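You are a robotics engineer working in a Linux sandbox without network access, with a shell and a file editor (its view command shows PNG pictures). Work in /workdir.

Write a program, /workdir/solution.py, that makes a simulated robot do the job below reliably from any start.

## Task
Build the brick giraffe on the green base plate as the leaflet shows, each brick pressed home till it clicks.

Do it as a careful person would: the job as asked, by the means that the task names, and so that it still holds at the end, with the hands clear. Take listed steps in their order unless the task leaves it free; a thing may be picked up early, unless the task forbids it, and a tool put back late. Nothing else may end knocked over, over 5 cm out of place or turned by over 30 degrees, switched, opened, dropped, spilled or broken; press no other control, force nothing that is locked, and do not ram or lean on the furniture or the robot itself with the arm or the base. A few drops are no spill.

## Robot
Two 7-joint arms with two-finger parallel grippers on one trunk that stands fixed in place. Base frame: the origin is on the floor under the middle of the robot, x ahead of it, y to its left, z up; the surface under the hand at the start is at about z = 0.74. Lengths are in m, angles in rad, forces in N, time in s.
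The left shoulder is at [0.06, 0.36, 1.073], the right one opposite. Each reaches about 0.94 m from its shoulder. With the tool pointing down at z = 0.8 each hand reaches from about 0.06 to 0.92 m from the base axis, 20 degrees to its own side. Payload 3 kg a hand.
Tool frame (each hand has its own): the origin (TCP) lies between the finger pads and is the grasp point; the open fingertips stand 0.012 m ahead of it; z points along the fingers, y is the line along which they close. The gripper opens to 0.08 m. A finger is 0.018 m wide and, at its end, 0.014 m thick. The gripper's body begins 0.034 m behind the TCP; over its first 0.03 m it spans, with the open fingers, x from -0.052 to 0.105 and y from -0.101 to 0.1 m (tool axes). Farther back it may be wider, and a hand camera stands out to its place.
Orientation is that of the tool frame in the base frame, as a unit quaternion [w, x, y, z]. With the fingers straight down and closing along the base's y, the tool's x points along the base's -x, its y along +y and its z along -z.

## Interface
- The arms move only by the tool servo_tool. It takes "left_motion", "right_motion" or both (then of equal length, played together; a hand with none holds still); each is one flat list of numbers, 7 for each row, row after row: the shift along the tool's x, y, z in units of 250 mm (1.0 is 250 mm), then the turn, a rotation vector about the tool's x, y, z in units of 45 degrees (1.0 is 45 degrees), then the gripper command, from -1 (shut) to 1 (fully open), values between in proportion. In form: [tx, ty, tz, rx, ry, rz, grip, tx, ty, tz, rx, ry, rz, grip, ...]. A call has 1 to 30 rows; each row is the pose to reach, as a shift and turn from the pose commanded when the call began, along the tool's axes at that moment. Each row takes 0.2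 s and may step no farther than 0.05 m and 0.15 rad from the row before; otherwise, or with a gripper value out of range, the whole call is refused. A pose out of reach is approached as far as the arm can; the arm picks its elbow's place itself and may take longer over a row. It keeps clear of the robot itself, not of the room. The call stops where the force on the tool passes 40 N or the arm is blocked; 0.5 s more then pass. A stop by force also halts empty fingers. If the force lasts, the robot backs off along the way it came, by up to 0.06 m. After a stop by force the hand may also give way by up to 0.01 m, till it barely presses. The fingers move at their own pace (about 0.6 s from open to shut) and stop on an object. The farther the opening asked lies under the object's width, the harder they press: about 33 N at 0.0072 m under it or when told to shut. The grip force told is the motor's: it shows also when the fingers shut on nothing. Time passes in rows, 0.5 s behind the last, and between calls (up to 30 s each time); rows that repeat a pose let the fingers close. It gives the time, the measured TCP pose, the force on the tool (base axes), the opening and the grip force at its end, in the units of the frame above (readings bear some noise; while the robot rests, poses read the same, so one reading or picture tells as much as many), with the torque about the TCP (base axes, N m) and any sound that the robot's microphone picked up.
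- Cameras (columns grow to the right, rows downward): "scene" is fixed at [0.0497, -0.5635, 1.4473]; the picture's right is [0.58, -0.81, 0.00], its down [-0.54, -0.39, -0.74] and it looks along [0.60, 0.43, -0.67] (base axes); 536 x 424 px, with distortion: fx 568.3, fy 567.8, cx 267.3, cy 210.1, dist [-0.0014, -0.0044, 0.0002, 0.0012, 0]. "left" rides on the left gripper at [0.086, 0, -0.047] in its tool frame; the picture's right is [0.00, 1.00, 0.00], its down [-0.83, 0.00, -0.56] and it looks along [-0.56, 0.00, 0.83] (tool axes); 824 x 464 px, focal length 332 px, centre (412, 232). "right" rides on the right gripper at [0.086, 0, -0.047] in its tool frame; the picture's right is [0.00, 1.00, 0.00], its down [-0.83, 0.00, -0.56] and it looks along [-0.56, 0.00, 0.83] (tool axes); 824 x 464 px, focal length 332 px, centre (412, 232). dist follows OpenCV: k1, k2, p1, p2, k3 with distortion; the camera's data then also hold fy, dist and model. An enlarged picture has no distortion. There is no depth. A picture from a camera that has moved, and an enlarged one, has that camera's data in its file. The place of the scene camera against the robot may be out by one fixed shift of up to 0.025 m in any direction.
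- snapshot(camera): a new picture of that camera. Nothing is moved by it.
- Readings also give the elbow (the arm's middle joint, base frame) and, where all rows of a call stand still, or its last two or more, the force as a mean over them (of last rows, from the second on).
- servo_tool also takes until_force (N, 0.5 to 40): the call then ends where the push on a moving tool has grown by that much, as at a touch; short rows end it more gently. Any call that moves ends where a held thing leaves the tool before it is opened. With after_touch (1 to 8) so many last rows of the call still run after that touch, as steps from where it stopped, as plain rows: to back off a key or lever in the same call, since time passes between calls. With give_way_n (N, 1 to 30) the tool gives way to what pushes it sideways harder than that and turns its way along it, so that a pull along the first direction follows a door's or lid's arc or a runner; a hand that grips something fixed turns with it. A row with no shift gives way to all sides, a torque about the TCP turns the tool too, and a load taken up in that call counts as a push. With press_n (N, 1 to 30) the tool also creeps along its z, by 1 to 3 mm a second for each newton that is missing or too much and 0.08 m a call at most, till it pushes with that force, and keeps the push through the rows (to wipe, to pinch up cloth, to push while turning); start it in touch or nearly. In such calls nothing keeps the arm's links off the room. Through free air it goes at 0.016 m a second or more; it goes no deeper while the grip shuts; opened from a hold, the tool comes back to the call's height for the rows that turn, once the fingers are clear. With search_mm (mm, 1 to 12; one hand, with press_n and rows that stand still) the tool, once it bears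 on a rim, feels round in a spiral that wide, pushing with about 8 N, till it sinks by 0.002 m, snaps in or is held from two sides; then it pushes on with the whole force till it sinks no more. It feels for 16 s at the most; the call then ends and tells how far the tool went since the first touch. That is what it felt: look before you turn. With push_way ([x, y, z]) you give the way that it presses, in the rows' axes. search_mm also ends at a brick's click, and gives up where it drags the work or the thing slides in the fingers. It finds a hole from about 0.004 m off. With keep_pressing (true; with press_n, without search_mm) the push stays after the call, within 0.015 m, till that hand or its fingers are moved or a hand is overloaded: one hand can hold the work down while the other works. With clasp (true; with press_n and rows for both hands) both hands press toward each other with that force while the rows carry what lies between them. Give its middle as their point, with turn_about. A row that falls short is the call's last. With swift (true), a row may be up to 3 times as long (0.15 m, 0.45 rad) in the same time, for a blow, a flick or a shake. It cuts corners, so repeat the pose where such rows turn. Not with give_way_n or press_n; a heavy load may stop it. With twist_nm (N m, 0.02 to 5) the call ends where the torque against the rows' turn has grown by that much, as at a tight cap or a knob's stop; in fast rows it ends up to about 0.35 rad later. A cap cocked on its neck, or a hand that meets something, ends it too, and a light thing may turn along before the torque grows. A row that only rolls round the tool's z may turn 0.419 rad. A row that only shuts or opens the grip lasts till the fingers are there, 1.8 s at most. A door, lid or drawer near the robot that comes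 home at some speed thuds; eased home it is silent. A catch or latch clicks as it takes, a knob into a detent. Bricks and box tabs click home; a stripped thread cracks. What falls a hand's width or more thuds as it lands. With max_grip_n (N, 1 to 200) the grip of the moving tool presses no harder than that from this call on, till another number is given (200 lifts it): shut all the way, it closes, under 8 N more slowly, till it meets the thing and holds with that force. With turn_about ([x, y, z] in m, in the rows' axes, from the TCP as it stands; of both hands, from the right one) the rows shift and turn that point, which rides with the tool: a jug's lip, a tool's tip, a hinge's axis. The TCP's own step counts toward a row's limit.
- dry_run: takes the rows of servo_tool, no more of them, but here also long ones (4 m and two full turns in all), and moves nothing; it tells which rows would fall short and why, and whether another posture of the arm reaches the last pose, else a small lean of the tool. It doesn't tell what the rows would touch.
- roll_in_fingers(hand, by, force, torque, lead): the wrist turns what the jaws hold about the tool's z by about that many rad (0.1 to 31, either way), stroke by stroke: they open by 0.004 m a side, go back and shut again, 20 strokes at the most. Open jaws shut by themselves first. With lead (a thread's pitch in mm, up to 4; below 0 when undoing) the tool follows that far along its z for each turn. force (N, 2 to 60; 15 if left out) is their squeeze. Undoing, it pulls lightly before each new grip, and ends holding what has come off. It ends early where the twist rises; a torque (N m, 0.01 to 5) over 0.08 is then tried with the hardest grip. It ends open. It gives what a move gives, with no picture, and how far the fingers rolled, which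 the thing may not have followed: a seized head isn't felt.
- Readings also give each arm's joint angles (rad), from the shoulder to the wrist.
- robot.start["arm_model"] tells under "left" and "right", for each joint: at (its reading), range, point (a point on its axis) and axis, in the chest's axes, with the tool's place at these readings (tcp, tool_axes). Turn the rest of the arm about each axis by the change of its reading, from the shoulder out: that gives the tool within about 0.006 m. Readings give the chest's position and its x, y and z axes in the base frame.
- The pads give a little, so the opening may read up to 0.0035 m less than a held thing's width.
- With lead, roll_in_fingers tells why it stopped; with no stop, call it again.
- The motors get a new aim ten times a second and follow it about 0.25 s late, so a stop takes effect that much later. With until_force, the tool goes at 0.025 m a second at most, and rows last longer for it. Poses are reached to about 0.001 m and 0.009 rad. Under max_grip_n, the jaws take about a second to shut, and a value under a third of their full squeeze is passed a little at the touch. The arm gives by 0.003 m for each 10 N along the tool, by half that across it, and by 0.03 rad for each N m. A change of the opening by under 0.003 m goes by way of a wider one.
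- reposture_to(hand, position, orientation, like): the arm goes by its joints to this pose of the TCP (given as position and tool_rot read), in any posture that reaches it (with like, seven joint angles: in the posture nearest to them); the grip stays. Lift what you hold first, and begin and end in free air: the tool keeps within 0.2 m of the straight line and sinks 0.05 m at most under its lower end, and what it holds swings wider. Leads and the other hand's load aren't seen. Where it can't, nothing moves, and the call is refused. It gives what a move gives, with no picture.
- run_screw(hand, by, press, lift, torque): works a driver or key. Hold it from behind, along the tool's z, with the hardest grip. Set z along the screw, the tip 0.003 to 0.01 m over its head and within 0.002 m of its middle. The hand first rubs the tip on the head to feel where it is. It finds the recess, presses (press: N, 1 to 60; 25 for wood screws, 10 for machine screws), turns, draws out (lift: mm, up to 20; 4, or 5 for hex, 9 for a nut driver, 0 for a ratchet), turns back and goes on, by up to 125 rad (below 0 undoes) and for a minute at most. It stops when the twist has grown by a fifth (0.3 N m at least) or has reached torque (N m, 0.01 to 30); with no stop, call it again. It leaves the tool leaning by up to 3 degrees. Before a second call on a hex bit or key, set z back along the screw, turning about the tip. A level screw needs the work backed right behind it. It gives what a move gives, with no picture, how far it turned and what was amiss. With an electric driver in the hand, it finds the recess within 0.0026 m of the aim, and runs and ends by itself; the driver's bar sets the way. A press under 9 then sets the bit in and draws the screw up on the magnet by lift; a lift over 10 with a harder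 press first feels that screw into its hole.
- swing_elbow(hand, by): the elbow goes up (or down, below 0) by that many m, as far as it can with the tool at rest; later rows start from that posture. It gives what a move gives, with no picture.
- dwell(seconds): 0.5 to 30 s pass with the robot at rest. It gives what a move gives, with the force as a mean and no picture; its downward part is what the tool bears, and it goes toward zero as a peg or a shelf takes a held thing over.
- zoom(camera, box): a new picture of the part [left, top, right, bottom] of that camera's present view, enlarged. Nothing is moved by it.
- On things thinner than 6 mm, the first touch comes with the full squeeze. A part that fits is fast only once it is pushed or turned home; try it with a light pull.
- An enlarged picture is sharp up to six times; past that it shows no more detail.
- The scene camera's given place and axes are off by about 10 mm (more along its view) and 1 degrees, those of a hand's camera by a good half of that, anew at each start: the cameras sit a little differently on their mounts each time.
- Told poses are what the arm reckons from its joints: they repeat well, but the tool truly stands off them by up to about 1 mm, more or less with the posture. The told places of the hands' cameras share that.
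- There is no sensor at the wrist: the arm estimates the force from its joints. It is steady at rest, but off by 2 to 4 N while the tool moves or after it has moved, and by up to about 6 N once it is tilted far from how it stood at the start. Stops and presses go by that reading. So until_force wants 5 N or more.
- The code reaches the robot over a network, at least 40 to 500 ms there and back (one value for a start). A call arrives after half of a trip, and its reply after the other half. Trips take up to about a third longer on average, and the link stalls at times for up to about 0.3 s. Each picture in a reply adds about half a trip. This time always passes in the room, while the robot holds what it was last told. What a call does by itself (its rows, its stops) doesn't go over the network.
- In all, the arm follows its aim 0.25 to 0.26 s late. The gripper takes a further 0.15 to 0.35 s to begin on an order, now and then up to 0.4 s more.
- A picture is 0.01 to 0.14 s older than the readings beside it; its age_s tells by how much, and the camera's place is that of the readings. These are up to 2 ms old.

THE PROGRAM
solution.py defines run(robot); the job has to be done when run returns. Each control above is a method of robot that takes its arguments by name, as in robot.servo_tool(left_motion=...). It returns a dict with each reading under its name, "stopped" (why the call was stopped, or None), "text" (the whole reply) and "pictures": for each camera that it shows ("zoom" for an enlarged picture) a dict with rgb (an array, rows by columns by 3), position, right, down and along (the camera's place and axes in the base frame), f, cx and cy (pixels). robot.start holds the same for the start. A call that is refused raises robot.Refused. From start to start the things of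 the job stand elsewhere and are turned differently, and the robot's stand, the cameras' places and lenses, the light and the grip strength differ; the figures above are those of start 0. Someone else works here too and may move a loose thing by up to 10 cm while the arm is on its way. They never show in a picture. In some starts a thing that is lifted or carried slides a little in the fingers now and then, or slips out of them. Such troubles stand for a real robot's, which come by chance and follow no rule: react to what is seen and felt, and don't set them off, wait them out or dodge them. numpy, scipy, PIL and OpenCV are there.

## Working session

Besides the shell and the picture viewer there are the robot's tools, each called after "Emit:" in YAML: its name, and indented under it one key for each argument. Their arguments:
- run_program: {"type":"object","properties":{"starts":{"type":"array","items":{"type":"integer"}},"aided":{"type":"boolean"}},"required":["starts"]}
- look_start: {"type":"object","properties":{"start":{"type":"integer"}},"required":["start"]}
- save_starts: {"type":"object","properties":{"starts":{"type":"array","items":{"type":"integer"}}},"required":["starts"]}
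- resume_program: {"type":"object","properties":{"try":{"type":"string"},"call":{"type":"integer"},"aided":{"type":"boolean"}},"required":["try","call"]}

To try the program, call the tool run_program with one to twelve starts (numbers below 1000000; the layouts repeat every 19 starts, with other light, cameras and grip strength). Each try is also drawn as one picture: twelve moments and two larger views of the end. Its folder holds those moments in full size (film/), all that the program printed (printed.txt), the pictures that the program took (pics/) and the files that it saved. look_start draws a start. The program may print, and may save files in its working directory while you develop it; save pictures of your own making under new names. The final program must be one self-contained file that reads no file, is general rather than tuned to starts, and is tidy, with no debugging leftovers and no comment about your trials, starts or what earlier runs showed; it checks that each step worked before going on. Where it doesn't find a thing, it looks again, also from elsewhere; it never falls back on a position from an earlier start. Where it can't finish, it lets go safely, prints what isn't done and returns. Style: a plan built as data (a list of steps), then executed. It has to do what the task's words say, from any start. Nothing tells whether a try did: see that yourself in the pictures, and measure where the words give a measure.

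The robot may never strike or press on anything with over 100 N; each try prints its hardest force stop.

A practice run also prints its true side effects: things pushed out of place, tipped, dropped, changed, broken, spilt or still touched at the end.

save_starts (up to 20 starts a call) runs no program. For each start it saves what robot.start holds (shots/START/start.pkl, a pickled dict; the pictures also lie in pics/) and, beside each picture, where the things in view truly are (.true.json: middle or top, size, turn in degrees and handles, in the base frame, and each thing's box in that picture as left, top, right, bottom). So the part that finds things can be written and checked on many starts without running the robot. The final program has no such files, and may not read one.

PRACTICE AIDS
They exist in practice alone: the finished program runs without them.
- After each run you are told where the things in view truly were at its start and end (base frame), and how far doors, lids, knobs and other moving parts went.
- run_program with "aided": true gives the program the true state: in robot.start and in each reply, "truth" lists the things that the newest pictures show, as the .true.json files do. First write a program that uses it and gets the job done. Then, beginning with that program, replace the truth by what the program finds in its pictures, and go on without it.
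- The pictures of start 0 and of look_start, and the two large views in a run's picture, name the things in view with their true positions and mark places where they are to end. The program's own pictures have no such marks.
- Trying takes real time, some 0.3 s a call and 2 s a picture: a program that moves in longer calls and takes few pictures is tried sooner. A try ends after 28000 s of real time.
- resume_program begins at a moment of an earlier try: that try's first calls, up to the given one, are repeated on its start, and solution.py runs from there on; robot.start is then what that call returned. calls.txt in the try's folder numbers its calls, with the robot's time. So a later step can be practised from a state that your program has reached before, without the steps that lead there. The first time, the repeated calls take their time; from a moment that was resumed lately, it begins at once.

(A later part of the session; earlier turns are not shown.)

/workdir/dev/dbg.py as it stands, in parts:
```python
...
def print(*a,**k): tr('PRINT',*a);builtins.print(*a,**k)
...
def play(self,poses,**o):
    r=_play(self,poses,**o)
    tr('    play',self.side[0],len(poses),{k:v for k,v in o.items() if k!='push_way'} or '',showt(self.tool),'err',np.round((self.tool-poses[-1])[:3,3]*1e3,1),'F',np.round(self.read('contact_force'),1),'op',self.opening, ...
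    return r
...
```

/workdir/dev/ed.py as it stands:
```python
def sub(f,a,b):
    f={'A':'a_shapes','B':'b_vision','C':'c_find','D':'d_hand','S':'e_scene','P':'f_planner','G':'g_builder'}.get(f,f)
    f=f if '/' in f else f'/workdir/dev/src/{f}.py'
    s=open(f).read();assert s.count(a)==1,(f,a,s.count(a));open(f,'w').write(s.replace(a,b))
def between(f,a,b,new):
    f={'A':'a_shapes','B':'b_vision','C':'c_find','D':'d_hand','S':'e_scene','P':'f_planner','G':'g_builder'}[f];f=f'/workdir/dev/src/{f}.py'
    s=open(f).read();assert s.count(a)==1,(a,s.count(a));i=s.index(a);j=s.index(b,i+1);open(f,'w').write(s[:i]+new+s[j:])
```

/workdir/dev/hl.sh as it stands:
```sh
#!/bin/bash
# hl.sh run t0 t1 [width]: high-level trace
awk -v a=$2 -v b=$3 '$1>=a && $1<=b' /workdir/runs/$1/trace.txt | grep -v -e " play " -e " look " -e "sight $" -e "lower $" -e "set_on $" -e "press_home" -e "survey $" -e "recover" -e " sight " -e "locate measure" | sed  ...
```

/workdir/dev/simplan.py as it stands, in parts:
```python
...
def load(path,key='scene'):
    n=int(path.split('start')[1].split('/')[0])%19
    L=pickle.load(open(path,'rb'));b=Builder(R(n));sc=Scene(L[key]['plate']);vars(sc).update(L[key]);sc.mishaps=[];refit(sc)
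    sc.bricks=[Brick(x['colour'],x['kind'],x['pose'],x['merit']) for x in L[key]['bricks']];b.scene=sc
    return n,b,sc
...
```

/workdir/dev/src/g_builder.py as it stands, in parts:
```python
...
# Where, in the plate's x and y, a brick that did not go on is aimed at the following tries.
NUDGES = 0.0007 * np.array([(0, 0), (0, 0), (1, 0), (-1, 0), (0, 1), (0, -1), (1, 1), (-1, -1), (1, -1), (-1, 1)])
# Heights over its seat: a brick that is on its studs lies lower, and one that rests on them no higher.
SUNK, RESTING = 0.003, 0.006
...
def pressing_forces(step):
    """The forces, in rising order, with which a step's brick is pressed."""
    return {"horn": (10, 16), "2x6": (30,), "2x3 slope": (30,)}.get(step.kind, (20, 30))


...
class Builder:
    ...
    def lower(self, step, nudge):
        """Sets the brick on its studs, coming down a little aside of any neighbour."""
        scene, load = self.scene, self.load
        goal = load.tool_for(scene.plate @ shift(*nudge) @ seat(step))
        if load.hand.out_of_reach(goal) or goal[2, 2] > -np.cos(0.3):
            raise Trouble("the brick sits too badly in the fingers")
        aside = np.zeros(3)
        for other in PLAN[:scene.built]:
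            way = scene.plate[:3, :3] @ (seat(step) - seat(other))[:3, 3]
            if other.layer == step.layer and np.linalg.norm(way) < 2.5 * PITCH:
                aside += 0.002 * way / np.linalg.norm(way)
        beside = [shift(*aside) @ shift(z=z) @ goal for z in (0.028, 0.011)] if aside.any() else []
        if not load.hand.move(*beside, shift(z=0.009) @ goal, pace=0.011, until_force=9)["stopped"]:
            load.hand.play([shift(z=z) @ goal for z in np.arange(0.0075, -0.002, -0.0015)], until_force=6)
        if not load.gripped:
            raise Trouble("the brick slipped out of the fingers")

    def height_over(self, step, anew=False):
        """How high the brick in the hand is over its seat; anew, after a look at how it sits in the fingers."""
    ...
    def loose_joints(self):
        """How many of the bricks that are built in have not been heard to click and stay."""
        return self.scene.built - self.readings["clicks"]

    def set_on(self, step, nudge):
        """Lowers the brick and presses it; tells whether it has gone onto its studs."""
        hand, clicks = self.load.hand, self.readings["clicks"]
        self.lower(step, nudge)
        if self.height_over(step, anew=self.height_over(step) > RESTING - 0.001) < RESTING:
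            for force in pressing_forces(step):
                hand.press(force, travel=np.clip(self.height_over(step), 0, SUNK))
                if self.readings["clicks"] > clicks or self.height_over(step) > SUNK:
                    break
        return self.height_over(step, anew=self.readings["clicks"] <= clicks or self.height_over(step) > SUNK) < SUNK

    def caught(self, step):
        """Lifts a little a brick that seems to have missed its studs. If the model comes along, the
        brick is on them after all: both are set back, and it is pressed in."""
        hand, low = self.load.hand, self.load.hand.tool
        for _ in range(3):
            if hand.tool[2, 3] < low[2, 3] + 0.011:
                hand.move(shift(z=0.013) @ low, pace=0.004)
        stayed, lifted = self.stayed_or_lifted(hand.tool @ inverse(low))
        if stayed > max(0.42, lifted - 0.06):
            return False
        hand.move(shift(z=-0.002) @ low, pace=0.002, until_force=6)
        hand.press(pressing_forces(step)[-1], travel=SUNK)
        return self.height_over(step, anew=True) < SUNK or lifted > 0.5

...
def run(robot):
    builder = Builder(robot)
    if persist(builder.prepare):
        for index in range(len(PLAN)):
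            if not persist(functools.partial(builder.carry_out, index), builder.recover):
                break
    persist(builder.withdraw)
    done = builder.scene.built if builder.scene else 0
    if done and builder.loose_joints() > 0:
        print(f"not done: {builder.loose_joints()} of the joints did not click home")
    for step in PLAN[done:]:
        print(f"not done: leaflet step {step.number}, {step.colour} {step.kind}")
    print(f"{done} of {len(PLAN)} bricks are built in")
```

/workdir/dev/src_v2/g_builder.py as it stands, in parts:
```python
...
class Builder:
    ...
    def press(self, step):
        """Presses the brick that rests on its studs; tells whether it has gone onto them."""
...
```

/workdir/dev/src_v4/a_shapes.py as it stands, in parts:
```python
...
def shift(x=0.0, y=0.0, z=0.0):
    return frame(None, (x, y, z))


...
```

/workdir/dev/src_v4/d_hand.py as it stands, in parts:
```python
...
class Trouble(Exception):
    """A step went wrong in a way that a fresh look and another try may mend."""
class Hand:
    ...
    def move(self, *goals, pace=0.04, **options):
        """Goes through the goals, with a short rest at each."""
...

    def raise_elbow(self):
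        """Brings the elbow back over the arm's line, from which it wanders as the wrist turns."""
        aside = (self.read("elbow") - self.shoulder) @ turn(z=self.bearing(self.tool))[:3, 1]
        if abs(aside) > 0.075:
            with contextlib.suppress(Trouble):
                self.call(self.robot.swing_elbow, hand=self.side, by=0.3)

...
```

```bash
cd /workdir/dev && cat > e.py <<'EOF'
from ed import *
sub('G','''NUDGES = 0.0007 * np.array([(0, 0), (0, 0), (1, 0), (-1, 0), (0, 1), (0, -1), (1, 1), (-1, -1), (1, -1), (-1, 1)])''',
'''NUDGES = 0.0005 * np.array([(0, 0)] * 4 + [(1, 0), (-1, 0), (0, 1), (0, -1), (1, 1), (-1, -1), (1, -1), (-1, 1)])''')
between('G','''        if not load.hand.move(*beside, shift(z=0.009) @ goal''','''        if not load.gripped:
            raise Trouble("the brick slipped out of the fingers")

    def height_over''','''        load.hand.descend(beside, goal)
''')
sub('D','''    def raise_elbow(self):''','''    def descend(self, way, goal):
        """Goes by the way to just over the goal, and from there straight down till it touches. The joints
        stand on small steps about their aim, so only a share of what the tool is off is made good."""
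        off = np.zeros(2)
        for count, height in enumerate((0.009, 0.0075), 2):
            above = shift(*off, height) @ goal
            if self.move(*way, above, pace=0.011, until_force=9)["stopped"]:
                return
            way, off = [], (self.tool - goal)[:2, 3] * (1 - 1 / count)
        self.play([shift(*off, z) @ goal for z in np.arange(0.006, -0.002, -0.0015)], until_force=6)

    def raise_elbow(self):''')
between('G','''    def set_on(self, step, nudge):''','''    def caught(self, step):''','''    def set_on(self, step, nudge):
        """Lowers the brick and presses it; tells whether it has gone onto its studs. A horn is not
        pressed while it rests on its stud, as that would shove the giraffe's head aside."""
        hand, clicks = self.load.hand, self.readings["clicks"]
        self.lower(step, nudge)
        highest = SUNK if step.kind == "horn" else RESTING
        if self.height_over(step, anew=self.height_over(step) > RESTING - 0.001) < highest:
            for force in pressing_forces(step):
                hand.press(force, travel=np.clip(self.height_over(step), 0, SUNK))
                if self.readings["clicks"] > clicks or self.height_over(step) > SUNK:
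                    break
        signs_disagree = (self.readings["clicks"] > clicks) != (self.height_over(step) < SUNK)
        return self.height_over(step, anew=signs_disagree) < SUNK

''')
sub('G','''print(f"not done: {builder.loose_joints()} of the joints did not click home")''','''print(f"perhaps not done: {builder.loose_joints()} of the joints were not heard to click home")''')
EOF
python3 e.py && ./mk.sh && grep -n -A18 "def lower" src/g_builder.py
```

```text
1943 solution.py
280:    def lower(self, step, nudge):
281-        """Sets the brick on its studs, coming down a little aside of any neighbour."""
282-        scene, load = self.scene, self.load
283-        goal = load.tool_for(scene.plate @ shift(*nudge) @ seat(step))
284-        if load.hand.out_of_reach(goal) or goal[2, 2] > -np.cos(0.3):
285-            raise Trouble("the brick sits too badly in the fingers")
286-        aside = np.zeros(3)
287-        for other in PLAN[:scene.built]:
288-            way = scene.plate[:3, :3] @ (seat(step) - seat(other))[:3, 3]
289-            if other.layer == step.layer and np.linalg.norm(way) < 2.5 * PITCH:
290-                aside += 0.002 * way / np.linalg.norm(way)
291-        beside = [shift(*aside) @ shift(z=z) @ goal for z in (0.028, 0.011)] if aside.any() else []
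292-        load.hand.descend(beside, goal)
293-        if not load.gripped:
294-            raise Trouble("the brick slipped out of the fingers")
295-
296-    def height_over(self, step, anew=False):
297-        """How high the brick in the hand is over its seat; anew, after a look at how it sits in the fingers."""
298-        if anew:
```

Emit:
run_program:
  starts: [57,58,59,60,61,63,67,70,75,66]

```text
start 57: the program ran to its end; ended at 720 s after 320 calls; force stops 0; side effects: none; picture: runs/021_start57/film.png
truly, at the start (base frame, m): green base plate middle [0.619, -0.155, 0.754], turned -80.0 degrees; black two-by-two brick middle [0.748, -0.081, 0.761], turned 17.0 degrees; black two-by-two brick middle [0.702, -0.459, 0.761], turned -33.0 degrees; light green two-by-two brick middle [0.728, -0.321, 0.761], turned -17.0 degrees; yellow two-by-two brick middle [0.519, -0.151, 0.761], turned 43.0 degrees; yellow two-by-two brick middle [0.601, -0.415, 0.761], turned 135.0 degrees; yellow two-by-two brick middle [0.55, 0.368, 0.752], turned -97.0 degrees; yellow two-by-two brick middle [0.719, -0.003, 0.761], turned 69.0 degrees; yellow two-by-six brick middle [0.551, 0.236, 0.761], turned 148.0 degrees; yellow two-by-two sloped brick middle [0.439, 0.099, 0.752], turned -14.0 degrees; brown two-by-two brick middle [0.658, 0.226, 0.761], turned 74.0 degrees; yellow two-by-two brick middle [0.76, -0.194, 0.761], turned 172.0 degrees; yellow two-by-two sloped brick middle [0.584, 0.005, 0.761], turned 84.0 degrees; brown two-by-two brick middle [0.712, -0.172, 0.761], turned -9.0 degrees; yellow two-by-two brick middle [0.73, 0.139, 0.761], turned 169.0 degrees; brown two-by-two brick middle [0.638, 0.174, 0.761], turned -68.0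 degrees
truly, at the end (base frame, m): green base plate middle [0.621, -0.154, 0.754], turned -80.0 degrees; black two-by-two brick middle [0.629, -0.202, 0.767], turned 10.0 degrees; black two-by-two brick middle [0.618, -0.138, 0.767], turned 10.0 degrees; light green two-by-two brick middle [0.642, -0.086, 0.767], turned 10.0 degrees; yellow two-by-two brick middle [0.618, -0.138, 0.786], turned 10.0 degrees; yellow two-by-two brick middle [0.629, -0.201, 0.805], turned 100.0 degrees; yellow two-by-two brick middle [0.618, -0.138, 0.921], turned -81.0 degrees; yellow two-by-two brick middle [0.618, -0.138, 0.805], turned 100.0 degrees; yellow two-by-six brick middle [0.624, -0.17, 0.825], turned 100.0 degrees; yellow two-by-two sloped brick middle [0.624, -0.17, 0.863], turned -80.0 degrees; brown two-by-two brick middle [0.618, -0.138, 0.902], turned 100.0 degrees; yellow two-by-two brick middle [0.629, -0.201, 0.786], turned -170.0 degrees; yellow two-by-two sloped brick middle [0.629, -0.201, 0.844], turned -80.0 degrees; brown two-by-two brick middle [0.624, -0.17, 0.844], turned -80.0 degrees; yellow two-by-two brick middle [0.618, -0.138, 0.844], turned -170.0 degrees; brown two-by-two brick middle [0.618, -0.138, 0.863], turned -80.0 degrees
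20 of 20 bricks are built in
real 1427 sim 720.0

start 58: the program ran to its end; ended at 590 s after 277 calls; force stops 0; side effects: none; picture: runs/021_start58/film.png
truly, at the start (base frame, m): green base plate middle [0.504, -0.147, 0.754], turned 176.0 degrees; black two-by-two brick middle [0.706, -0.339, 0.761], turned 84.0 degrees; black two-by-two brick middle [0.5, -0.459, 0.761], turned -165.0 degrees; light green two-by-two brick middle [0.642, -0.102, 0.761], turned -139.0 degrees; yellow two-by-two brick middle [0.69, -0.174, 0.761], turned 87.0 degrees; yellow two-by-two brick middle [0.576, -0.425, 0.761], turned 155.0 degrees; yellow two-by-two brick middle [0.766, 0.153, 0.752], turned -44.0 degrees; yellow two-by-two brick middle [0.522, -0.301, 0.761], turned 82.0 degrees; yellow two-by-six brick middle [0.551, 0.065, 0.761], turned -120.0 degrees; yellow two-by-two sloped brick middle [0.541, 0.249, 0.761], turned -167.0 degrees; brown two-by-two brick middle [0.503, 0.377, 0.752], turned -95.0 degrees; yellow two-by-two brick middle [0.613, 0.175, 0.761], turned -16.0 degrees; yellow two-by-two sloped brick middle [0.471, 0.002, 0.761], turned 131.0 degrees; brown two-by-two brick middle [0.491, -0.41, 0.761], turned -91.0 degrees; yellow two-by-two brick middle [0.438, 0.368, 0.752], turned -120.0 degrees; brown two-by-two brick middle [0.7, 0.346, 0.752], turned -31.0 degrees
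truly, at the end (base frame, m): green base plate middle [0.505, -0.146, 0.754], turned 175.0 degrees; black two-by-two brick middle [0.553, -0.15, 0.767], turned 85.0 degrees; black two-by-two brick middle [0.489, -0.145, 0.767], turned 175.0 degrees; light green two-by-two brick middle [0.444, -0.109, 0.767], turned 175.0 degrees; yellow two-by-two brick middle [0.489, -0.145, 0.786], turned 85.0 degrees; yellow two-by-two brick middle [0.489, -0.145, 0.805], turned 175.0 degrees; yellow two-by-two brick middle [0.489, -0.145, 0.921], turned -95.0 degrees; yellow two-by-two brick middle [0.553, -0.15, 0.806], turned 86.0 degrees; yellow two-by-six brick middle [0.521, -0.148, 0.825], turned 175.0 degrees; yellow two-by-two sloped brick middle [0.521, -0.148, 0.863], turned -4.0 degrees; brown two-by-two brick middle [0.489, -0.145, 0.902], turned -95.0 degrees; yellow two-by-two brick middle [0.489, -0.145, 0.844], turned -5.0 degrees; yellow two-by-two sloped brick middle [0.553, -0.15, 0.844], turned -5.0 degrees; brown two-by-two brick middle [0.521, -0.148, 0.844], turned -5.0 degrees; yellow two-by-two brick middle [0.489, -0.145, 0.882], turned -95.0 degrees; brown two-by-two brick middle [0.489, -0.145, 0.863], turned -5.0 degrees
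20 of 20 bricks are built in
real 1167 sim 590.0

start 59: the program ran to its end; ended at 694 s after 315 calls; force stops 0; side effects: none; picture: runs/021_start59/film.png
truly, at the start (base frame, m): green base plate middle [0.607, -0.148, 0.754], turned 91.0 degrees; black two-by-two brick middle [0.557, -0.271, 0.761], turned 128.0 degrees; black two-by-two brick middle [0.729, -0.476, 0.761], turned 48.0 degrees; light green two-by-two brick middle [0.572, -0.338, 0.761], turned -163.0 degrees; yellow two-by-two brick middle [0.495, -0.44, 0.761], turned -33.0 degrees; yellow two-by-two brick middle [0.593, -0.487, 0.761], turned -175.0 degrees; yellow two-by-two brick middle [0.553, 0.155, 0.761], turned -155.0 degrees; yellow two-by-two brick middle [0.72, -0.258, 0.761], turned -70.0 degrees; yellow two-by-six brick middle [0.505, 0.308, 0.752], turned 52.0 degrees; yellow two-by-two sloped brick middle [0.648, 0.159, 0.761], turned -13.0 degrees; brown two-by-two brick middle [0.493, -0.244, 0.761], turned -56.0 degrees; yellow two-by-two brick middle [0.493, -0.075, 0.761], turned -40.0 degrees; yellow two-by-two sloped brick middle [0.722, -0.032, 0.761], turned -42.0 degrees; brown two-by-two brick middle [0.722, -0.331, 0.761], turned 133.0 degrees; yellow two-by-two brick middle [0.723, 0.226, 0.761], turned -77.0 degrees; brown two-by-two brick middle [0.643, 0.013, 0.761], turned -61.0 degrees
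truly, at the end (base frame, m): green base plate middle [0.608, -0.15, 0.754], turned 89.0 degrees; black two-by-two brick middle [0.607, -0.198, 0.767], turned 89.0 degrees; black two-by-two brick middle [0.609, -0.134, 0.767], turned 89.0 degrees; light green two-by-two brick middle [0.642, -0.087, 0.767], turned 179.0 degrees; yellow two-by-two brick middle [0.609, -0.134, 0.805], turned -2.0 degrees; yellow two-by-two brick middle [0.607, -0.198, 0.806], turned 179.0 degrees; yellow two-by-two brick middle [0.609, -0.134, 0.844], turned 178.0 degrees; yellow two-by-two brick middle [0.607, -0.198, 0.786], turned -91.0 degrees; yellow two-by-six brick middle [0.608, -0.166, 0.825], turned 89.0 degrees; yellow two-by-two sloped brick middle [0.608, -0.166, 0.863], turned -91.0 degrees; brown two-by-two brick middle [0.609, -0.134, 0.863], turned -92.0 degrees; yellow two-by-two brick middle [0.609, -0.134, 0.786], turned -1.0 degrees; yellow two-by-two sloped brick middle [0.607, -0.198, 0.844], turned -92.0 degrees; brown two-by-two brick middle [0.608, -0.166, 0.844], turned 179.0 degrees; yellow two-by-two brick middle [0.608, -0.134, 0.921], turned -92.0 degrees; brown two-by-two brick middle [0.609, -0.134, 0.902], turned -92.0 degrees
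  trouble: the brick slipped out of the fingers
20 of 20 bricks are built in
real 1387 sim 693.5

start 60: the program ran to its end; ended at 741 s after 355 calls; force stops 0; side effects: none; picture: runs/021_start60/film.png
truly, at the start (base frame, m): green base plate middle [0.611, -0.053, 0.754], turned -130.0 degrees; black two-by-two brick middle [0.646, -0.214, 0.761], turned 7.0 degrees; black two-by-two brick middle [0.642, -0.365, 0.761], turned -144.0 degrees; light green two-by-two brick middle [0.602, -0.265, 0.761], turned -114.0 degrees; yellow two-by-two brick middle [0.577, -0.339, 0.761], turned -117.0 degrees; yellow two-by-two brick middle [0.78, -0.417, 0.761], turned 170.0 degrees; yellow two-by-two brick middle [0.579, 0.099, 0.761], turned 167.0 degrees; yellow two-by-two brick middle [0.703, -0.324, 0.761], turned -109.0 degrees; yellow two-by-six brick middle [0.811, 0.361, 0.752], turned -132.0 degrees; yellow two-by-two sloped brick middle [0.589, 0.369, 0.752], turned -18.0 degrees; brown two-by-two brick middle [0.689, 0.183, 0.761], turned 93.0 degrees; yellow two-by-two brick middle [0.695, 0.359, 0.752], turned 58.0 degrees; yellow two-by-two sloped brick middle [0.604, 0.233, 0.761], turned -77.0 degrees; brown two-by-two brick middle [0.491, -0.207, 0.752], turned -150.0 degrees; yellow two-by-two brick middle [0.755, 0.095, 0.761], turned -178.0 degrees; brown two-by-two brick middle [0.757, 0.144, 0.761], turned 79.0 degrees
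truly, at the end (base frame, m): green base plate middle [0.613, -0.051, 0.754], turned -131.0 degrees; black two-by-two brick middle [0.582, -0.087, 0.767], turned 49.0 degrees; black two-by-two brick middle [0.624, -0.039, 0.767], turned -131.0 degrees; light green two-by-two brick middle [0.68, -0.024, 0.767], turned -131.0 degrees; yellow two-by-two brick middle [0.582, -0.087, 0.786], turned -131.0 degrees; yellow two-by-two brick middle [0.624, -0.039, 0.882], turned -131.0 degrees; yellow two-by-two brick middle [0.582, -0.087, 0.805], turned 139.0 degrees; yellow two-by-two brick middle [0.624, -0.039, 0.786], turned -41.0 degrees; yellow two-by-six brick middle [0.603, -0.063, 0.825], turned -131.0 degrees; yellow two-by-two sloped brick middle [0.603, -0.063, 0.863], turned -131.0 degrees; brown two-by-two brick middle [0.603, -0.063, 0.844], turned 49.0 degrees; yellow two-by-two brick middle [0.624, -0.039, 0.844], turned 49.0 degrees; yellow two-by-two sloped brick middle [0.582, -0.087, 0.844], turned -131.0 degrees; brown two-by-two brick middle [0.623, -0.039, 0.902], turned -41.0 degrees; yellow two-by-two brick middle [0.624, -0.039, 0.806], turned 139.0 degrees; brown two-by-two brick middle [0.624, -0.039, 0.863], turned 49.0 degrees
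  trouble: the brick slipped out of the fingers
20 of 20 bricks are built in
real 1482 sim 740.5

start 61: the program ran to its end; ended at 652 s after 302 calls; force stops 0; side effects: none; picture: runs/021_start61/film.png
truly, at the start (base frame, m): green base plate middle [0.482, 0.045, 0.754], turned -151.0 degrees; black two-by-two brick middle [0.632, 0.157, 0.761], turned -43.0 degrees; black two-by-two brick middle [0.423, -0.17, 0.761], turned -143.0 degrees; light green two-by-two brick middle [0.611, 0.02, 0.761], turned -75.0 degrees; yellow two-by-two brick middle [0.393, -0.294, 0.761], turned -135.0 degrees; yellow two-by-two brick middle [0.634, -0.17, 0.761], turned -77.0 degrees; yellow two-by-two brick middle [0.432, 0.182, 0.761], turned 7.0 degrees; yellow two-by-two brick middle [0.463, -0.294, 0.761], turned -171.0 degrees; yellow two-by-six brick middle [0.509, 0.411, 0.761], turned -170.0 degrees; yellow two-by-two sloped brick middle [0.471, 0.297, 0.761], turned -142.0 degrees; brown two-by-two brick middle [0.549, 0.169, 0.761], turned -36.0 degrees; yellow two-by-two brick middle [0.566, 0.308, 0.761], turned -82.0 degrees; yellow two-by-two sloped brick middle [0.61, 0.493, 0.752], turned 54.0 degrees; brown two-by-two brick middle [0.599, -0.28, 0.761], turned -34.0 degrees; yellow two-by-two brick middle [0.501, 0.518, 0.752], turned 122.0 degrees; brown two-by-two brick middle [0.658, 0.423, 0.761], turned -117.0 degrees
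truly, at the end (base frame, m): green base plate middle [0.482, 0.047, 0.754], turned -152.0 degrees; black two-by-two brick middle [0.496, 0.054, 0.767], turned -62.0 degrees; black two-by-two brick middle [0.44, 0.024, 0.767], turned -152.0 degrees; light green two-by-two brick middle [0.554, 0.049, 0.767], turned -62.0 degrees; yellow two-by-two brick middle [0.497, 0.054, 0.921], turned -152.0 degrees; yellow two-by-two brick middle [0.497, 0.054, 0.844], turned -62.0 degrees; yellow two-by-two brick middle [0.44, 0.024, 0.786], turned 28.0 degrees; yellow two-by-two brick middle [0.497, 0.054, 0.882], turned -152.0 degrees; yellow two-by-six brick middle [0.468, 0.039, 0.825], turned 28.0 degrees; yellow two-by-two sloped brick middle [0.44, 0.024, 0.844], turned -152.0 degrees; brown two-by-two brick middle [0.468, 0.039, 0.844], turned 28.0 degrees; yellow two-by-two brick middle [0.496, 0.054, 0.786], turned -62.0 degrees; yellow two-by-two sloped brick middle [0.468, 0.039, 0.863], turned -152.0 degrees; brown two-by-two brick middle [0.497, 0.054, 0.901], turned -62.0 degrees; yellow two-by-two brick middle [0.496, 0.054, 0.805], turned 118.0 degrees; brown two-by-two brick middle [0.497, 0.054, 0.863], turned -152.0 degrees
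20 of 20 bricks are built in
real 1327 sim 652.2

start 63: the program ran to its end; ended at 668 s after 316 calls; force stops 0; side effects: none; picture: runs/021_start63/film.png
truly, at the start (base frame, m): green base plate middle [0.485, -0.111, 0.754], turned 5.0 degrees; black two-by-two brick middle [0.638, -0.201, 0.761], turned 149.0 degrees; black two-by-two brick middle [0.406, -0.395, 0.761], turned -46.0 degrees; light green two-by-two brick middle [0.627, -0.143, 0.761], turned 168.0 degrees; yellow two-by-two brick middle [0.555, -0.399, 0.761], turned -50.0 degrees; yellow two-by-two brick middle [0.615, -0.064, 0.761], turned 131.0 degrees; yellow two-by-two brick middle [0.429, 0.308, 0.761], turned 98.0 degrees; yellow two-by-two brick middle [0.52, -0.335, 0.761], turned -84.0 degrees; yellow two-by-six brick middle [0.641, 0.049, 0.761], turned -72.0 degrees; yellow two-by-two sloped brick middle [0.458, 0.423, 0.752], turned 10.0 degrees; brown two-by-two brick middle [0.467, 0.107, 0.761], turned 3.0 degrees; yellow two-by-two brick middle [0.476, 0.203, 0.761], turned -47.0 degrees; yellow two-by-two sloped brick middle [0.643, 0.312, 0.761], turned 31.0 degrees; brown two-by-two brick middle [0.456, -0.347, 0.761], turned 63.0 degrees; yellow two-by-two brick middle [0.627, 0.251, 0.761], turned 160.0 degrees; brown two-by-two brick middle [0.653, 0.184, 0.761], turned 4.0 degrees
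truly, at the end (base frame, m): green base plate middle [0.482, -0.11, 0.754], turned 5.0 degrees; black two-by-two brick middle [0.529, -0.106, 0.767], turned -175.0 degrees; black two-by-two brick middle [0.466, -0.111, 0.767], turned -85.0 degrees; light green two-by-two brick middle [0.415, -0.083, 0.767], turned -176.0 degrees; yellow two-by-two brick middle [0.529, -0.106, 0.805], turned -85.0 degrees; yellow two-by-two brick middle [0.529, -0.106, 0.786], turned 95.0 degrees; yellow two-by-two brick middle [0.465, -0.111, 0.921], turned 94.0 degrees; yellow two-by-two brick middle [0.466, -0.111, 0.786], turned -86.0 degrees; yellow two-by-six brick middle [0.498, -0.109, 0.825], turned -175.0 degrees; yellow two-by-two sloped brick middle [0.498, -0.108, 0.863], turned 5.0 degrees; brown two-by-two brick middle [0.498, -0.109, 0.844], turned -85.0 degrees; yellow two-by-two brick middle [0.466, -0.111, 0.805], turned -86.0 degrees; yellow two-by-two sloped brick middle [0.529, -0.106, 0.844], turned 5.0 degrees; brown two-by-two brick middle [0.466, -0.111, 0.902], turned 94.0 degrees; yellow two-by-two brick middle [0.466, -0.111, 0.882], turned -175.0 degrees; brown two-by-two brick middle [0.466, -0.111, 0.863], turned 5.0 degrees
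20 of 20 bricks are built in
real 1379 sim 667.8

start 67: the program ran to its end; ended at 851 s after 339 calls; force stops 0; side effects: none; picture: runs/021_start67/film.png
truly, at the start (base frame, m): green base plate middle [0.417, -0.102, 0.754], turned 68.0 degrees; black two-by-two brick middle [0.528, -0.071, 0.761], turned -27.0 degrees; black two-by-two brick middle [0.578, -0.302, 0.761], turned 31.0 degrees; light green two-by-two brick middle [0.349, -0.407, 0.761], turned 96.0 degrees; yellow two-by-two brick middle [0.556, -0.459, 0.761], turned 179.0 degrees; yellow two-by-two brick middle [0.49, -0.305, 0.761], turned 6.0 degrees; yellow two-by-two brick middle [0.357, 0.03, 0.761], turned 120.0 degrees; yellow two-by-two brick middle [0.542, -0.229, 0.761], turned -93.0 degrees; yellow two-by-six brick middle [0.352, 0.244, 0.761], turned -69.0 degrees; yellow two-by-two sloped brick middle [0.446, 0.079, 0.761], turned 170.0 degrees; brown two-by-two brick middle [0.653, 0.277, 0.752], turned 84.0 degrees; yellow two-by-two brick middle [0.522, 0.246, 0.761], turned 50.0 degrees; yellow two-by-two sloped brick middle [0.367, 0.095, 0.761], turned 51.0 degrees; brown two-by-two brick middle [0.41, -0.418, 0.761], turned -69.0 degrees; yellow two-by-two brick middle [0.581, 0.093, 0.761], turned 164.0 degrees; brown two-by-two brick middle [0.478, 0.025, 0.761], turned -71.0 degrees
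truly, at the end (base frame, m): green base plate middle [0.414, -0.101, 0.754], turned 67.0 degrees; black two-by-two brick middle [0.395, -0.145, 0.767], turned -23.0 degrees; black two-by-two brick middle [0.42, -0.086, 0.767], turned 67.0 degrees; light green two-by-two brick middle [0.468, -0.054, 0.767], turned -113.0 degrees; yellow two-by-two brick middle [0.42, -0.086, 0.805], turned 157.0 degrees; yellow two-by-two brick middle [0.395, -0.145, 0.806], turned -23.0 degrees; yellow two-by-two brick middle [0.42, -0.086, 0.786], turned 157.0 degrees; yellow two-by-two brick middle [0.395, -0.145, 0.786], turned -113.0 degrees; yellow two-by-six brick middle [0.407, -0.116, 0.825], turned -113.0 degrees; yellow two-by-two sloped brick middle [0.395, -0.145, 0.844], turned -113.0 degrees; brown two-by-two brick middle [0.419, -0.086, 0.901], turned 67.0 degrees; yellow two-by-two brick middle [0.42, -0.086, 0.882], turned 67.0 degrees; yellow two-by-two sloped brick middle [0.407, -0.116, 0.863], turned -113.0 degrees; brown two-by-two brick middle [0.42, -0.086, 0.863], turned -23.0 degrees; yellow two-by-two brick middle [0.42, -0.086, 0.844], turned 157.0 degrees; brown two-by-two brick middle [0.407, -0.116, 0.844], turned -113.0 degrees
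  trouble: the brick slipped out of the fingers
20 of 20 bricks are built in
real 1524 sim 851.0

start 70: the program ran to its end; ended at 1151 s after 408 calls; force stops 0; side effects: none; picture: runs/021_start70/film.png
truly, at the start (base frame, m): green base plate middle [0.575, -0.077, 0.754], turned -162.0 degrees; black two-by-two brick middle [0.522, -0.359, 0.761], turned 2.0 degrees; black two-by-two brick middle [0.616, -0.208, 0.761], turned -121.0 degrees; light green two-by-two brick middle [0.458, -0.272, 0.761], turned 162.0 degrees; yellow two-by-two brick middle [0.56, -0.246, 0.761], turned -23.0 degrees; yellow two-by-two brick middle [0.447, -0.028, 0.761], turned -176.0 degrees; yellow two-by-two brick middle [0.392, 0.192, 0.761], turned 156.0 degrees; yellow two-by-two brick middle [0.389, -0.089, 0.761], turned 168.0 degrees; yellow two-by-six brick middle [0.594, 0.296, 0.761], turned -86.0 degrees; yellow two-by-two sloped brick middle [0.354, 0.375, 0.752], turned 47.0 degrees; brown two-by-two brick middle [0.449, 0.267, 0.761], turned -23.0 degrees; yellow two-by-two brick middle [0.494, 0.1, 0.761], turned -6.0 degrees; yellow two-by-two sloped brick middle [0.77, 0.246, 0.752], turned 60.0 degrees; brown two-by-two brick middle [0.341, -0.384, 0.752], turned 48.0 degrees; yellow two-by-two brick middle [0.549, 0.15, 0.761], turned -164.0 degrees; brown two-by-two brick middle [0.612, 0.146, 0.761], turned -20.0 degrees
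truly, at the end (base frame, m): green base plate middle [0.578, -0.077, 0.754], turned -162.0 degrees; black two-by-two brick middle [0.593, -0.072, 0.767], turned 18.0 degrees; black two-by-two brick middle [0.532, -0.092, 0.767], turned -162.0 degrees; light green two-by-two brick middle [0.648, -0.087, 0.767], turned -162.0 degrees; yellow two-by-two brick middle [0.593, -0.072, 0.786], turned 18.0 degrees; yellow two-by-two brick middle [0.532, -0.092, 0.786], turned -162.0 degrees; yellow two-by-two brick middle [0.593, -0.072, 0.882], turned -162.0 degrees; yellow two-by-two brick middle [0.593, -0.072, 0.805], turned -162.0 degrees; yellow two-by-six brick middle [0.563, -0.082, 0.825], turned -162.0 degrees; yellow two-by-two sloped brick middle [0.563, -0.082, 0.863], turned -162.0 degrees; brown two-by-two brick middle [0.593, -0.072, 0.863], turned -72.0 degrees; yellow two-by-two brick middle [0.532, -0.092, 0.805], turned 18.0 degrees; yellow two-by-two sloped brick middle [0.532, -0.092, 0.844], turned -162.0 degrees; brown two-by-two brick middle [0.593, -0.072, 0.902], turned -162.0 degrees; yellow two-by-two brick middle [0.593, -0.072, 0.844], turned -162.0 degrees; brown two-by-two brick middle [0.563, -0.082, 0.844], turned 108.0 degrees
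  trouble: the brick slipped out of the fingers
  trouble: no yellow 2x3 can be taken
  trouble: no yellow 2x3 can be taken
  trouble: no yellow 2x3 can be taken
  trouble: no yellow 2x3 can be taken
  trouble: no yellow 2x3 can be taken
  trouble: no yellow 2x3 can be taken
  trouble: no yellow 2x3 can be taken
not done: leaflet step 9, yellow 2x3
not done: leaflet step 10, yellow 2x3 slope
not done: leaflet step 11, black horn
not done: leaflet step 11, black horn
16 of 20 bricks are built in
real 2025 sim 1151.2

start 75: the program ran to its end; ended at 907 s after 377 calls; force stops 0; side effects: none; picture: runs/021_start75/film.png
truly, at the start (base frame, m): green base plate middle [0.691, -0.144, 0.754], turned -177.0 degrees; black two-by-two brick middle [0.531, 0.022, 0.761], turned -147.0 degrees; black two-by-two brick middle [0.489, -0.199, 0.761], turned -170.0 degrees; light green two-by-two brick middle [0.729, -0.443, 0.761], turned 154.0 degrees; yellow two-by-two brick middle [0.559, -0.461, 0.761], turned 3.0 degrees; yellow two-by-two brick middle [0.609, -0.313, 0.761], turned -15.0 degrees; yellow two-by-two brick middle [0.671, 0.048, 0.761], turned 59.0 degrees; yellow two-by-two brick middle [0.617, -0.053, 0.761], turned -164.0 degrees; yellow two-by-six brick middle [0.561, 0.392, 0.752], turned -169.0 degrees; yellow two-by-two sloped brick middle [0.576, 0.261, 0.761], turned 100.0 degrees; brown two-by-two brick middle [0.693, 0.205, 0.761], turned 76.0 degrees; yellow two-by-two brick middle [0.66, 0.27, 0.761], turned 81.0 degrees; yellow two-by-two sloped brick middle [0.591, 0.141, 0.761], turned 28.0 degrees; brown two-by-two brick middle [0.519, -0.14, 0.761], turned 83.0 degrees; yellow two-by-two brick middle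 [0.58, 0.333, 0.752], turned 145.0 degrees; brown two-by-two brick middle [0.714, 0.12, 0.761], turned 55.0 degrees
truly, at the end (base frame, m): green base plate middle [0.695, -0.145, 0.754], turned -177.0 degrees; black two-by-two brick middle [0.743, -0.143, 0.767], turned -177.0 degrees; black two-by-two brick middle [0.679, -0.146, 0.767], turned -177.0 degrees; light green two-by-two brick middle [0.629, -0.116, 0.767], turned -177.0 degrees; yellow two-by-two brick middle [0.679, -0.145, 0.805], turned 3.0 degrees; yellow two-by-two brick middle [0.679, -0.145, 0.786], turned 3.0 degrees; yellow two-by-two brick middle [0.743, -0.142, 0.806], turned 93.0 degrees; yellow two-by-two brick middle [0.743, -0.142, 0.786], turned -177.0 degrees; yellow two-by-six brick middle [0.711, -0.144, 0.825], turned 3.0 degrees; yellow two-by-two sloped brick middle [0.71, -0.144, 0.863], turned 3.0 degrees; brown two-by-two brick middle [0.678, -0.145, 0.902], turned 3.0 degrees; yellow two-by-two brick middle [0.678, -0.145, 0.882], turned 3.0 degrees; yellow two-by-two sloped brick middle [0.742, -0.142, 0.844], turned 3.0 degrees; brown two-by-two brick middle [0.711, -0.144, 0.844], turned -177.0 degrees; yellow two-by-two brick middle [0.678, -0.145, 0.921], turned -87.0 degrees; brown two-by-two brick middle [0.679, -0.145, 0.863], turned -177.0 degrees
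20 of 20 bricks are built in
real 1614 sim 907.4

start 66: the program ran to its end; ended at 670 s after 279 calls; force stops 0; side effects: none; picture: runs/021_start66/film.png
truly, at the start (base frame, m): green base plate middle [0.557, -0.048, 0.754], turned 91.0 degrees; black two-by-two brick middle [0.563, -0.167, 0.761], turned -28.0 degrees; black two-by-two brick middle [0.475, -0.166, 0.761], turned -150.0 degrees; light green two-by-two brick middle [0.468, -0.107, 0.761], turned -135.0 degrees; yellow two-by-two brick middle [0.644, -0.356, 0.761], turned 30.0 degrees; yellow two-by-two brick middle [0.66, -0.018, 0.761], turned -83.0 degrees; yellow two-by-two brick middle [0.417, 0.401, 0.752], turned -21.0 degrees; yellow two-by-two brick middle [0.392, -0.309, 0.752], turned 61.0 degrees; yellow two-by-six brick middle [0.469, 0.258, 0.761], turned 116.0 degrees; yellow two-by-two sloped brick middle [0.654, 0.152, 0.761], turned -178.0 degrees; brown two-by-two brick middle [0.552, 0.328, 0.761], turned -1.0 degrees; yellow two-by-two brick middle [0.389, 0.341, 0.752], turned -177.0 degrees; yellow two-by-two sloped brick middle [0.557, 0.407, 0.752], turned 67.0 degrees; brown two-by-two brick middle [0.698, -0.247, 0.761], turned 7.0 degrees; yellow two-by-two brick middle [0.494, 0.409, 0.752], turned 73.0 degrees; brown two-by-two brick middle [0.486, 0.113, 0.761], turned -172.0 degrees
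truly, at the end (base frame, m): green base plate middle [0.588, 0.004, 0.754], turned 95.0 degrees; black two-by-two brick middle [0.59, -0.028, 0.767], turned 5.0 degrees; black two-by-two brick middle [0.585, 0.036, 0.767], turned -176.0 degrees; light green two-by-two brick middle [0.562, -0.079, 0.767], turned -175.0 degrees; yellow two-by-two brick middle [0.589, -0.028, 0.882], turned 4.0 degrees; yellow two-by-two brick middle [0.585, 0.036, 0.786], turned -85.0 degrees; yellow two-by-two brick middle [0.585, 0.036, 0.805], turned 5.0 degrees; yellow two-by-two brick middle [0.589, -0.028, 0.921], turned 95.0 degrees; yellow two-by-six brick middle [0.587, 0.004, 0.825], turned 94.0 degrees; yellow two-by-two sloped brick middle [0.585, 0.036, 0.844], turned 95.0 degrees; brown two-by-two brick middle [0.59, -0.028, 0.863], turned 4.0 degrees; yellow two-by-two brick middle [0.59, -0.028, 0.805], turned -175.0 degrees; yellow two-by-two sloped brick middle [0.587, 0.004, 0.863], turned 94.0 degrees; brown two-by-two brick middle [0.589, -0.028, 0.902], turned 5.0 degrees; yellow two-by-two brick middle [0.59, -0.028, 0.844], turned 4.0 degrees; brown two-by-two brick middle [0.587, 0.004, 0.844], turned -176.0 degrees
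20 of 20 bricks are built in
real 1319 sim 670.0
```

```bash
cd /workdir && python3 dev/t40.py '021_*' | sed -n '11,12p;$p'; for r in runs/021_*; do echo -n "$(grep -c 'HEARD.*pop' $r/trace.txt)/$(grep -c -- '-> caught' $r/trace.txt)/$(grep -c -- '-> caught True' $r/trace.txt) "; done; echo; grep -E "mount|-> survey|-> sight" runs/021_start66/trace.txt | sed 's/  */ /g' | cut -c1-120 | sed -n '1p;3p;5,7p;$p'; t=$(grep -m1 PRINT runs/021_start70/trace.txt | awk '{print int($1)}'); dev/hl.sh 021_start70 $((t-25)) $((t+110)) 200 | head -24
```

```text
all 216 0.10185185185185185
regress [-0.2  -0.53  0.19] rms before 0.3554901439638213 after 0.3162140919274662
[(0, 10, 0), (1, 10, 0), (2, 10, 0), (3, 12, 2), (4, 10, 0), (5, 11, 1), (6, 12, 2), (7, 10, 1), (8, 12, 2), (9, 12, 2), (10, 10, 0), (11, 10, 0), (12, 10, 0), (13, 10, 0), (14, 11, 1), (15, 11, 1), (16, 9, 1), (17, 9, 0), (18, 15, 6), (19, 12, 3)]
0/4/0 0/1/0 0/2/1 0/5/1 0/2/0 0/4/0 0/0/0 0/2/0 0/1/0 0/1/0 
 34.5 mount 4 [ 82. -4.3 -34. ] r[-26.5 -27.5 87.1] plate [557. -48. 748.8] r[ 0. 0. -88.6] 0.42
 68.5 mount 4 [ 87.6 3.7 -53.6] r[-26.6 -27.3 87. ] plate [557. -48.2 748.6] r[ 0. 0. -88.6] 0.57
 115.8 -> survey plate [557. -48.2 748.6] h-88.6 tilt0.0 stock {('black', None): 3}
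 129.1 -> sight plate [586.1 -15. 749.1] h-84.6 tilt0.0 grip [-0.5 -0.2 17.3] h-0.1 tilt0.2
 154.8 -> sight plate [585.9 -14.6 749.1] h-84.7 tilt0.0 grip [ 0.5 -0.1 17.4] h0.6 tilt0.3
 652.2 -> sight plate [588. -12. 749.8] h-86.3 tilt0.0 grip [-0.2 -1.6 17. ] h-89.8 tilt0.1
 613.4 -> lower rel [0.4 0. 3.6] r[ 0.4 -0. 0.1]
 615.8 -> set_on True rel [ 0.5 0. -0. ] r[-0. -0.3 0.1]
 618.1 carry_out ======== 16 yellow 2x3
 618.1 pick right yellow 2x3 [ 464.8 -400.3 748.9] h114.6 t0.0 up 1.00 grip [-8. 0. 18.5] h180.0 t0.0 open 0.046 cost 0.78
 625.8 locate pinpoint sup 0.88 seen 0.55 [-0.2 -0.4 0. ] r[ 0. -0. 0.]
 635.2 PRINT trouble: the brick slipped out of the fingers
 656.4 -> survey plate [576.8 -77.6 748.9] h18.2 t0.0 stock {('black', None): 2}
 656.4 carry_out ======== 16 yellow 2x3
 656.4 pick right yellow 2x3 slope [ 641.1 -318.9 748.9] h94.1 t0.0 up 1.00 grip [-11.8 0. 18.5] h-0.0 t0.0 open 0.045 cost 0.08
 691.8 locate pinpoint sup 0.86 seen 0.31 [-0.2 -0.3 0.1] r[-0. -0. 0.2]
 696.7 lay_down [ 533.1 -359.9 748.9] h60.2 t0.0
 704.1 pick left black horn [500.7 168.4 748.9] h-0.0 t0.0 up 1.00 grip [ 0. 0. 18.5] h-0.0 t0.0 open 0.030 cost 0.00
 712.0 locate pinpoint sup 0.76 seen 0.14 [-0.5 2.2 0.3] r[-0. 0. 3.4]
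 716.3 lay_down [547.7 236.8 748.9] h-74.3 t0.0
 724.7 pick left black horn [466.3 393.3 739.9] h-0.0 t0.0 up 1.00 grip [ 0. 0. 18.5] h-0.0 t0.0 open 0.030 cost 0.00
 730.0 locate pinpoint sup 0.78 seen 0.14 [0.2 1.5 0.5] r[-0. 0. 3.4]
 734.4 lay_down [533.1 206.9 748.9] h-78.1 t0.0
 743.3 PRINT trouble: no yellow 2x3 can be taken
```

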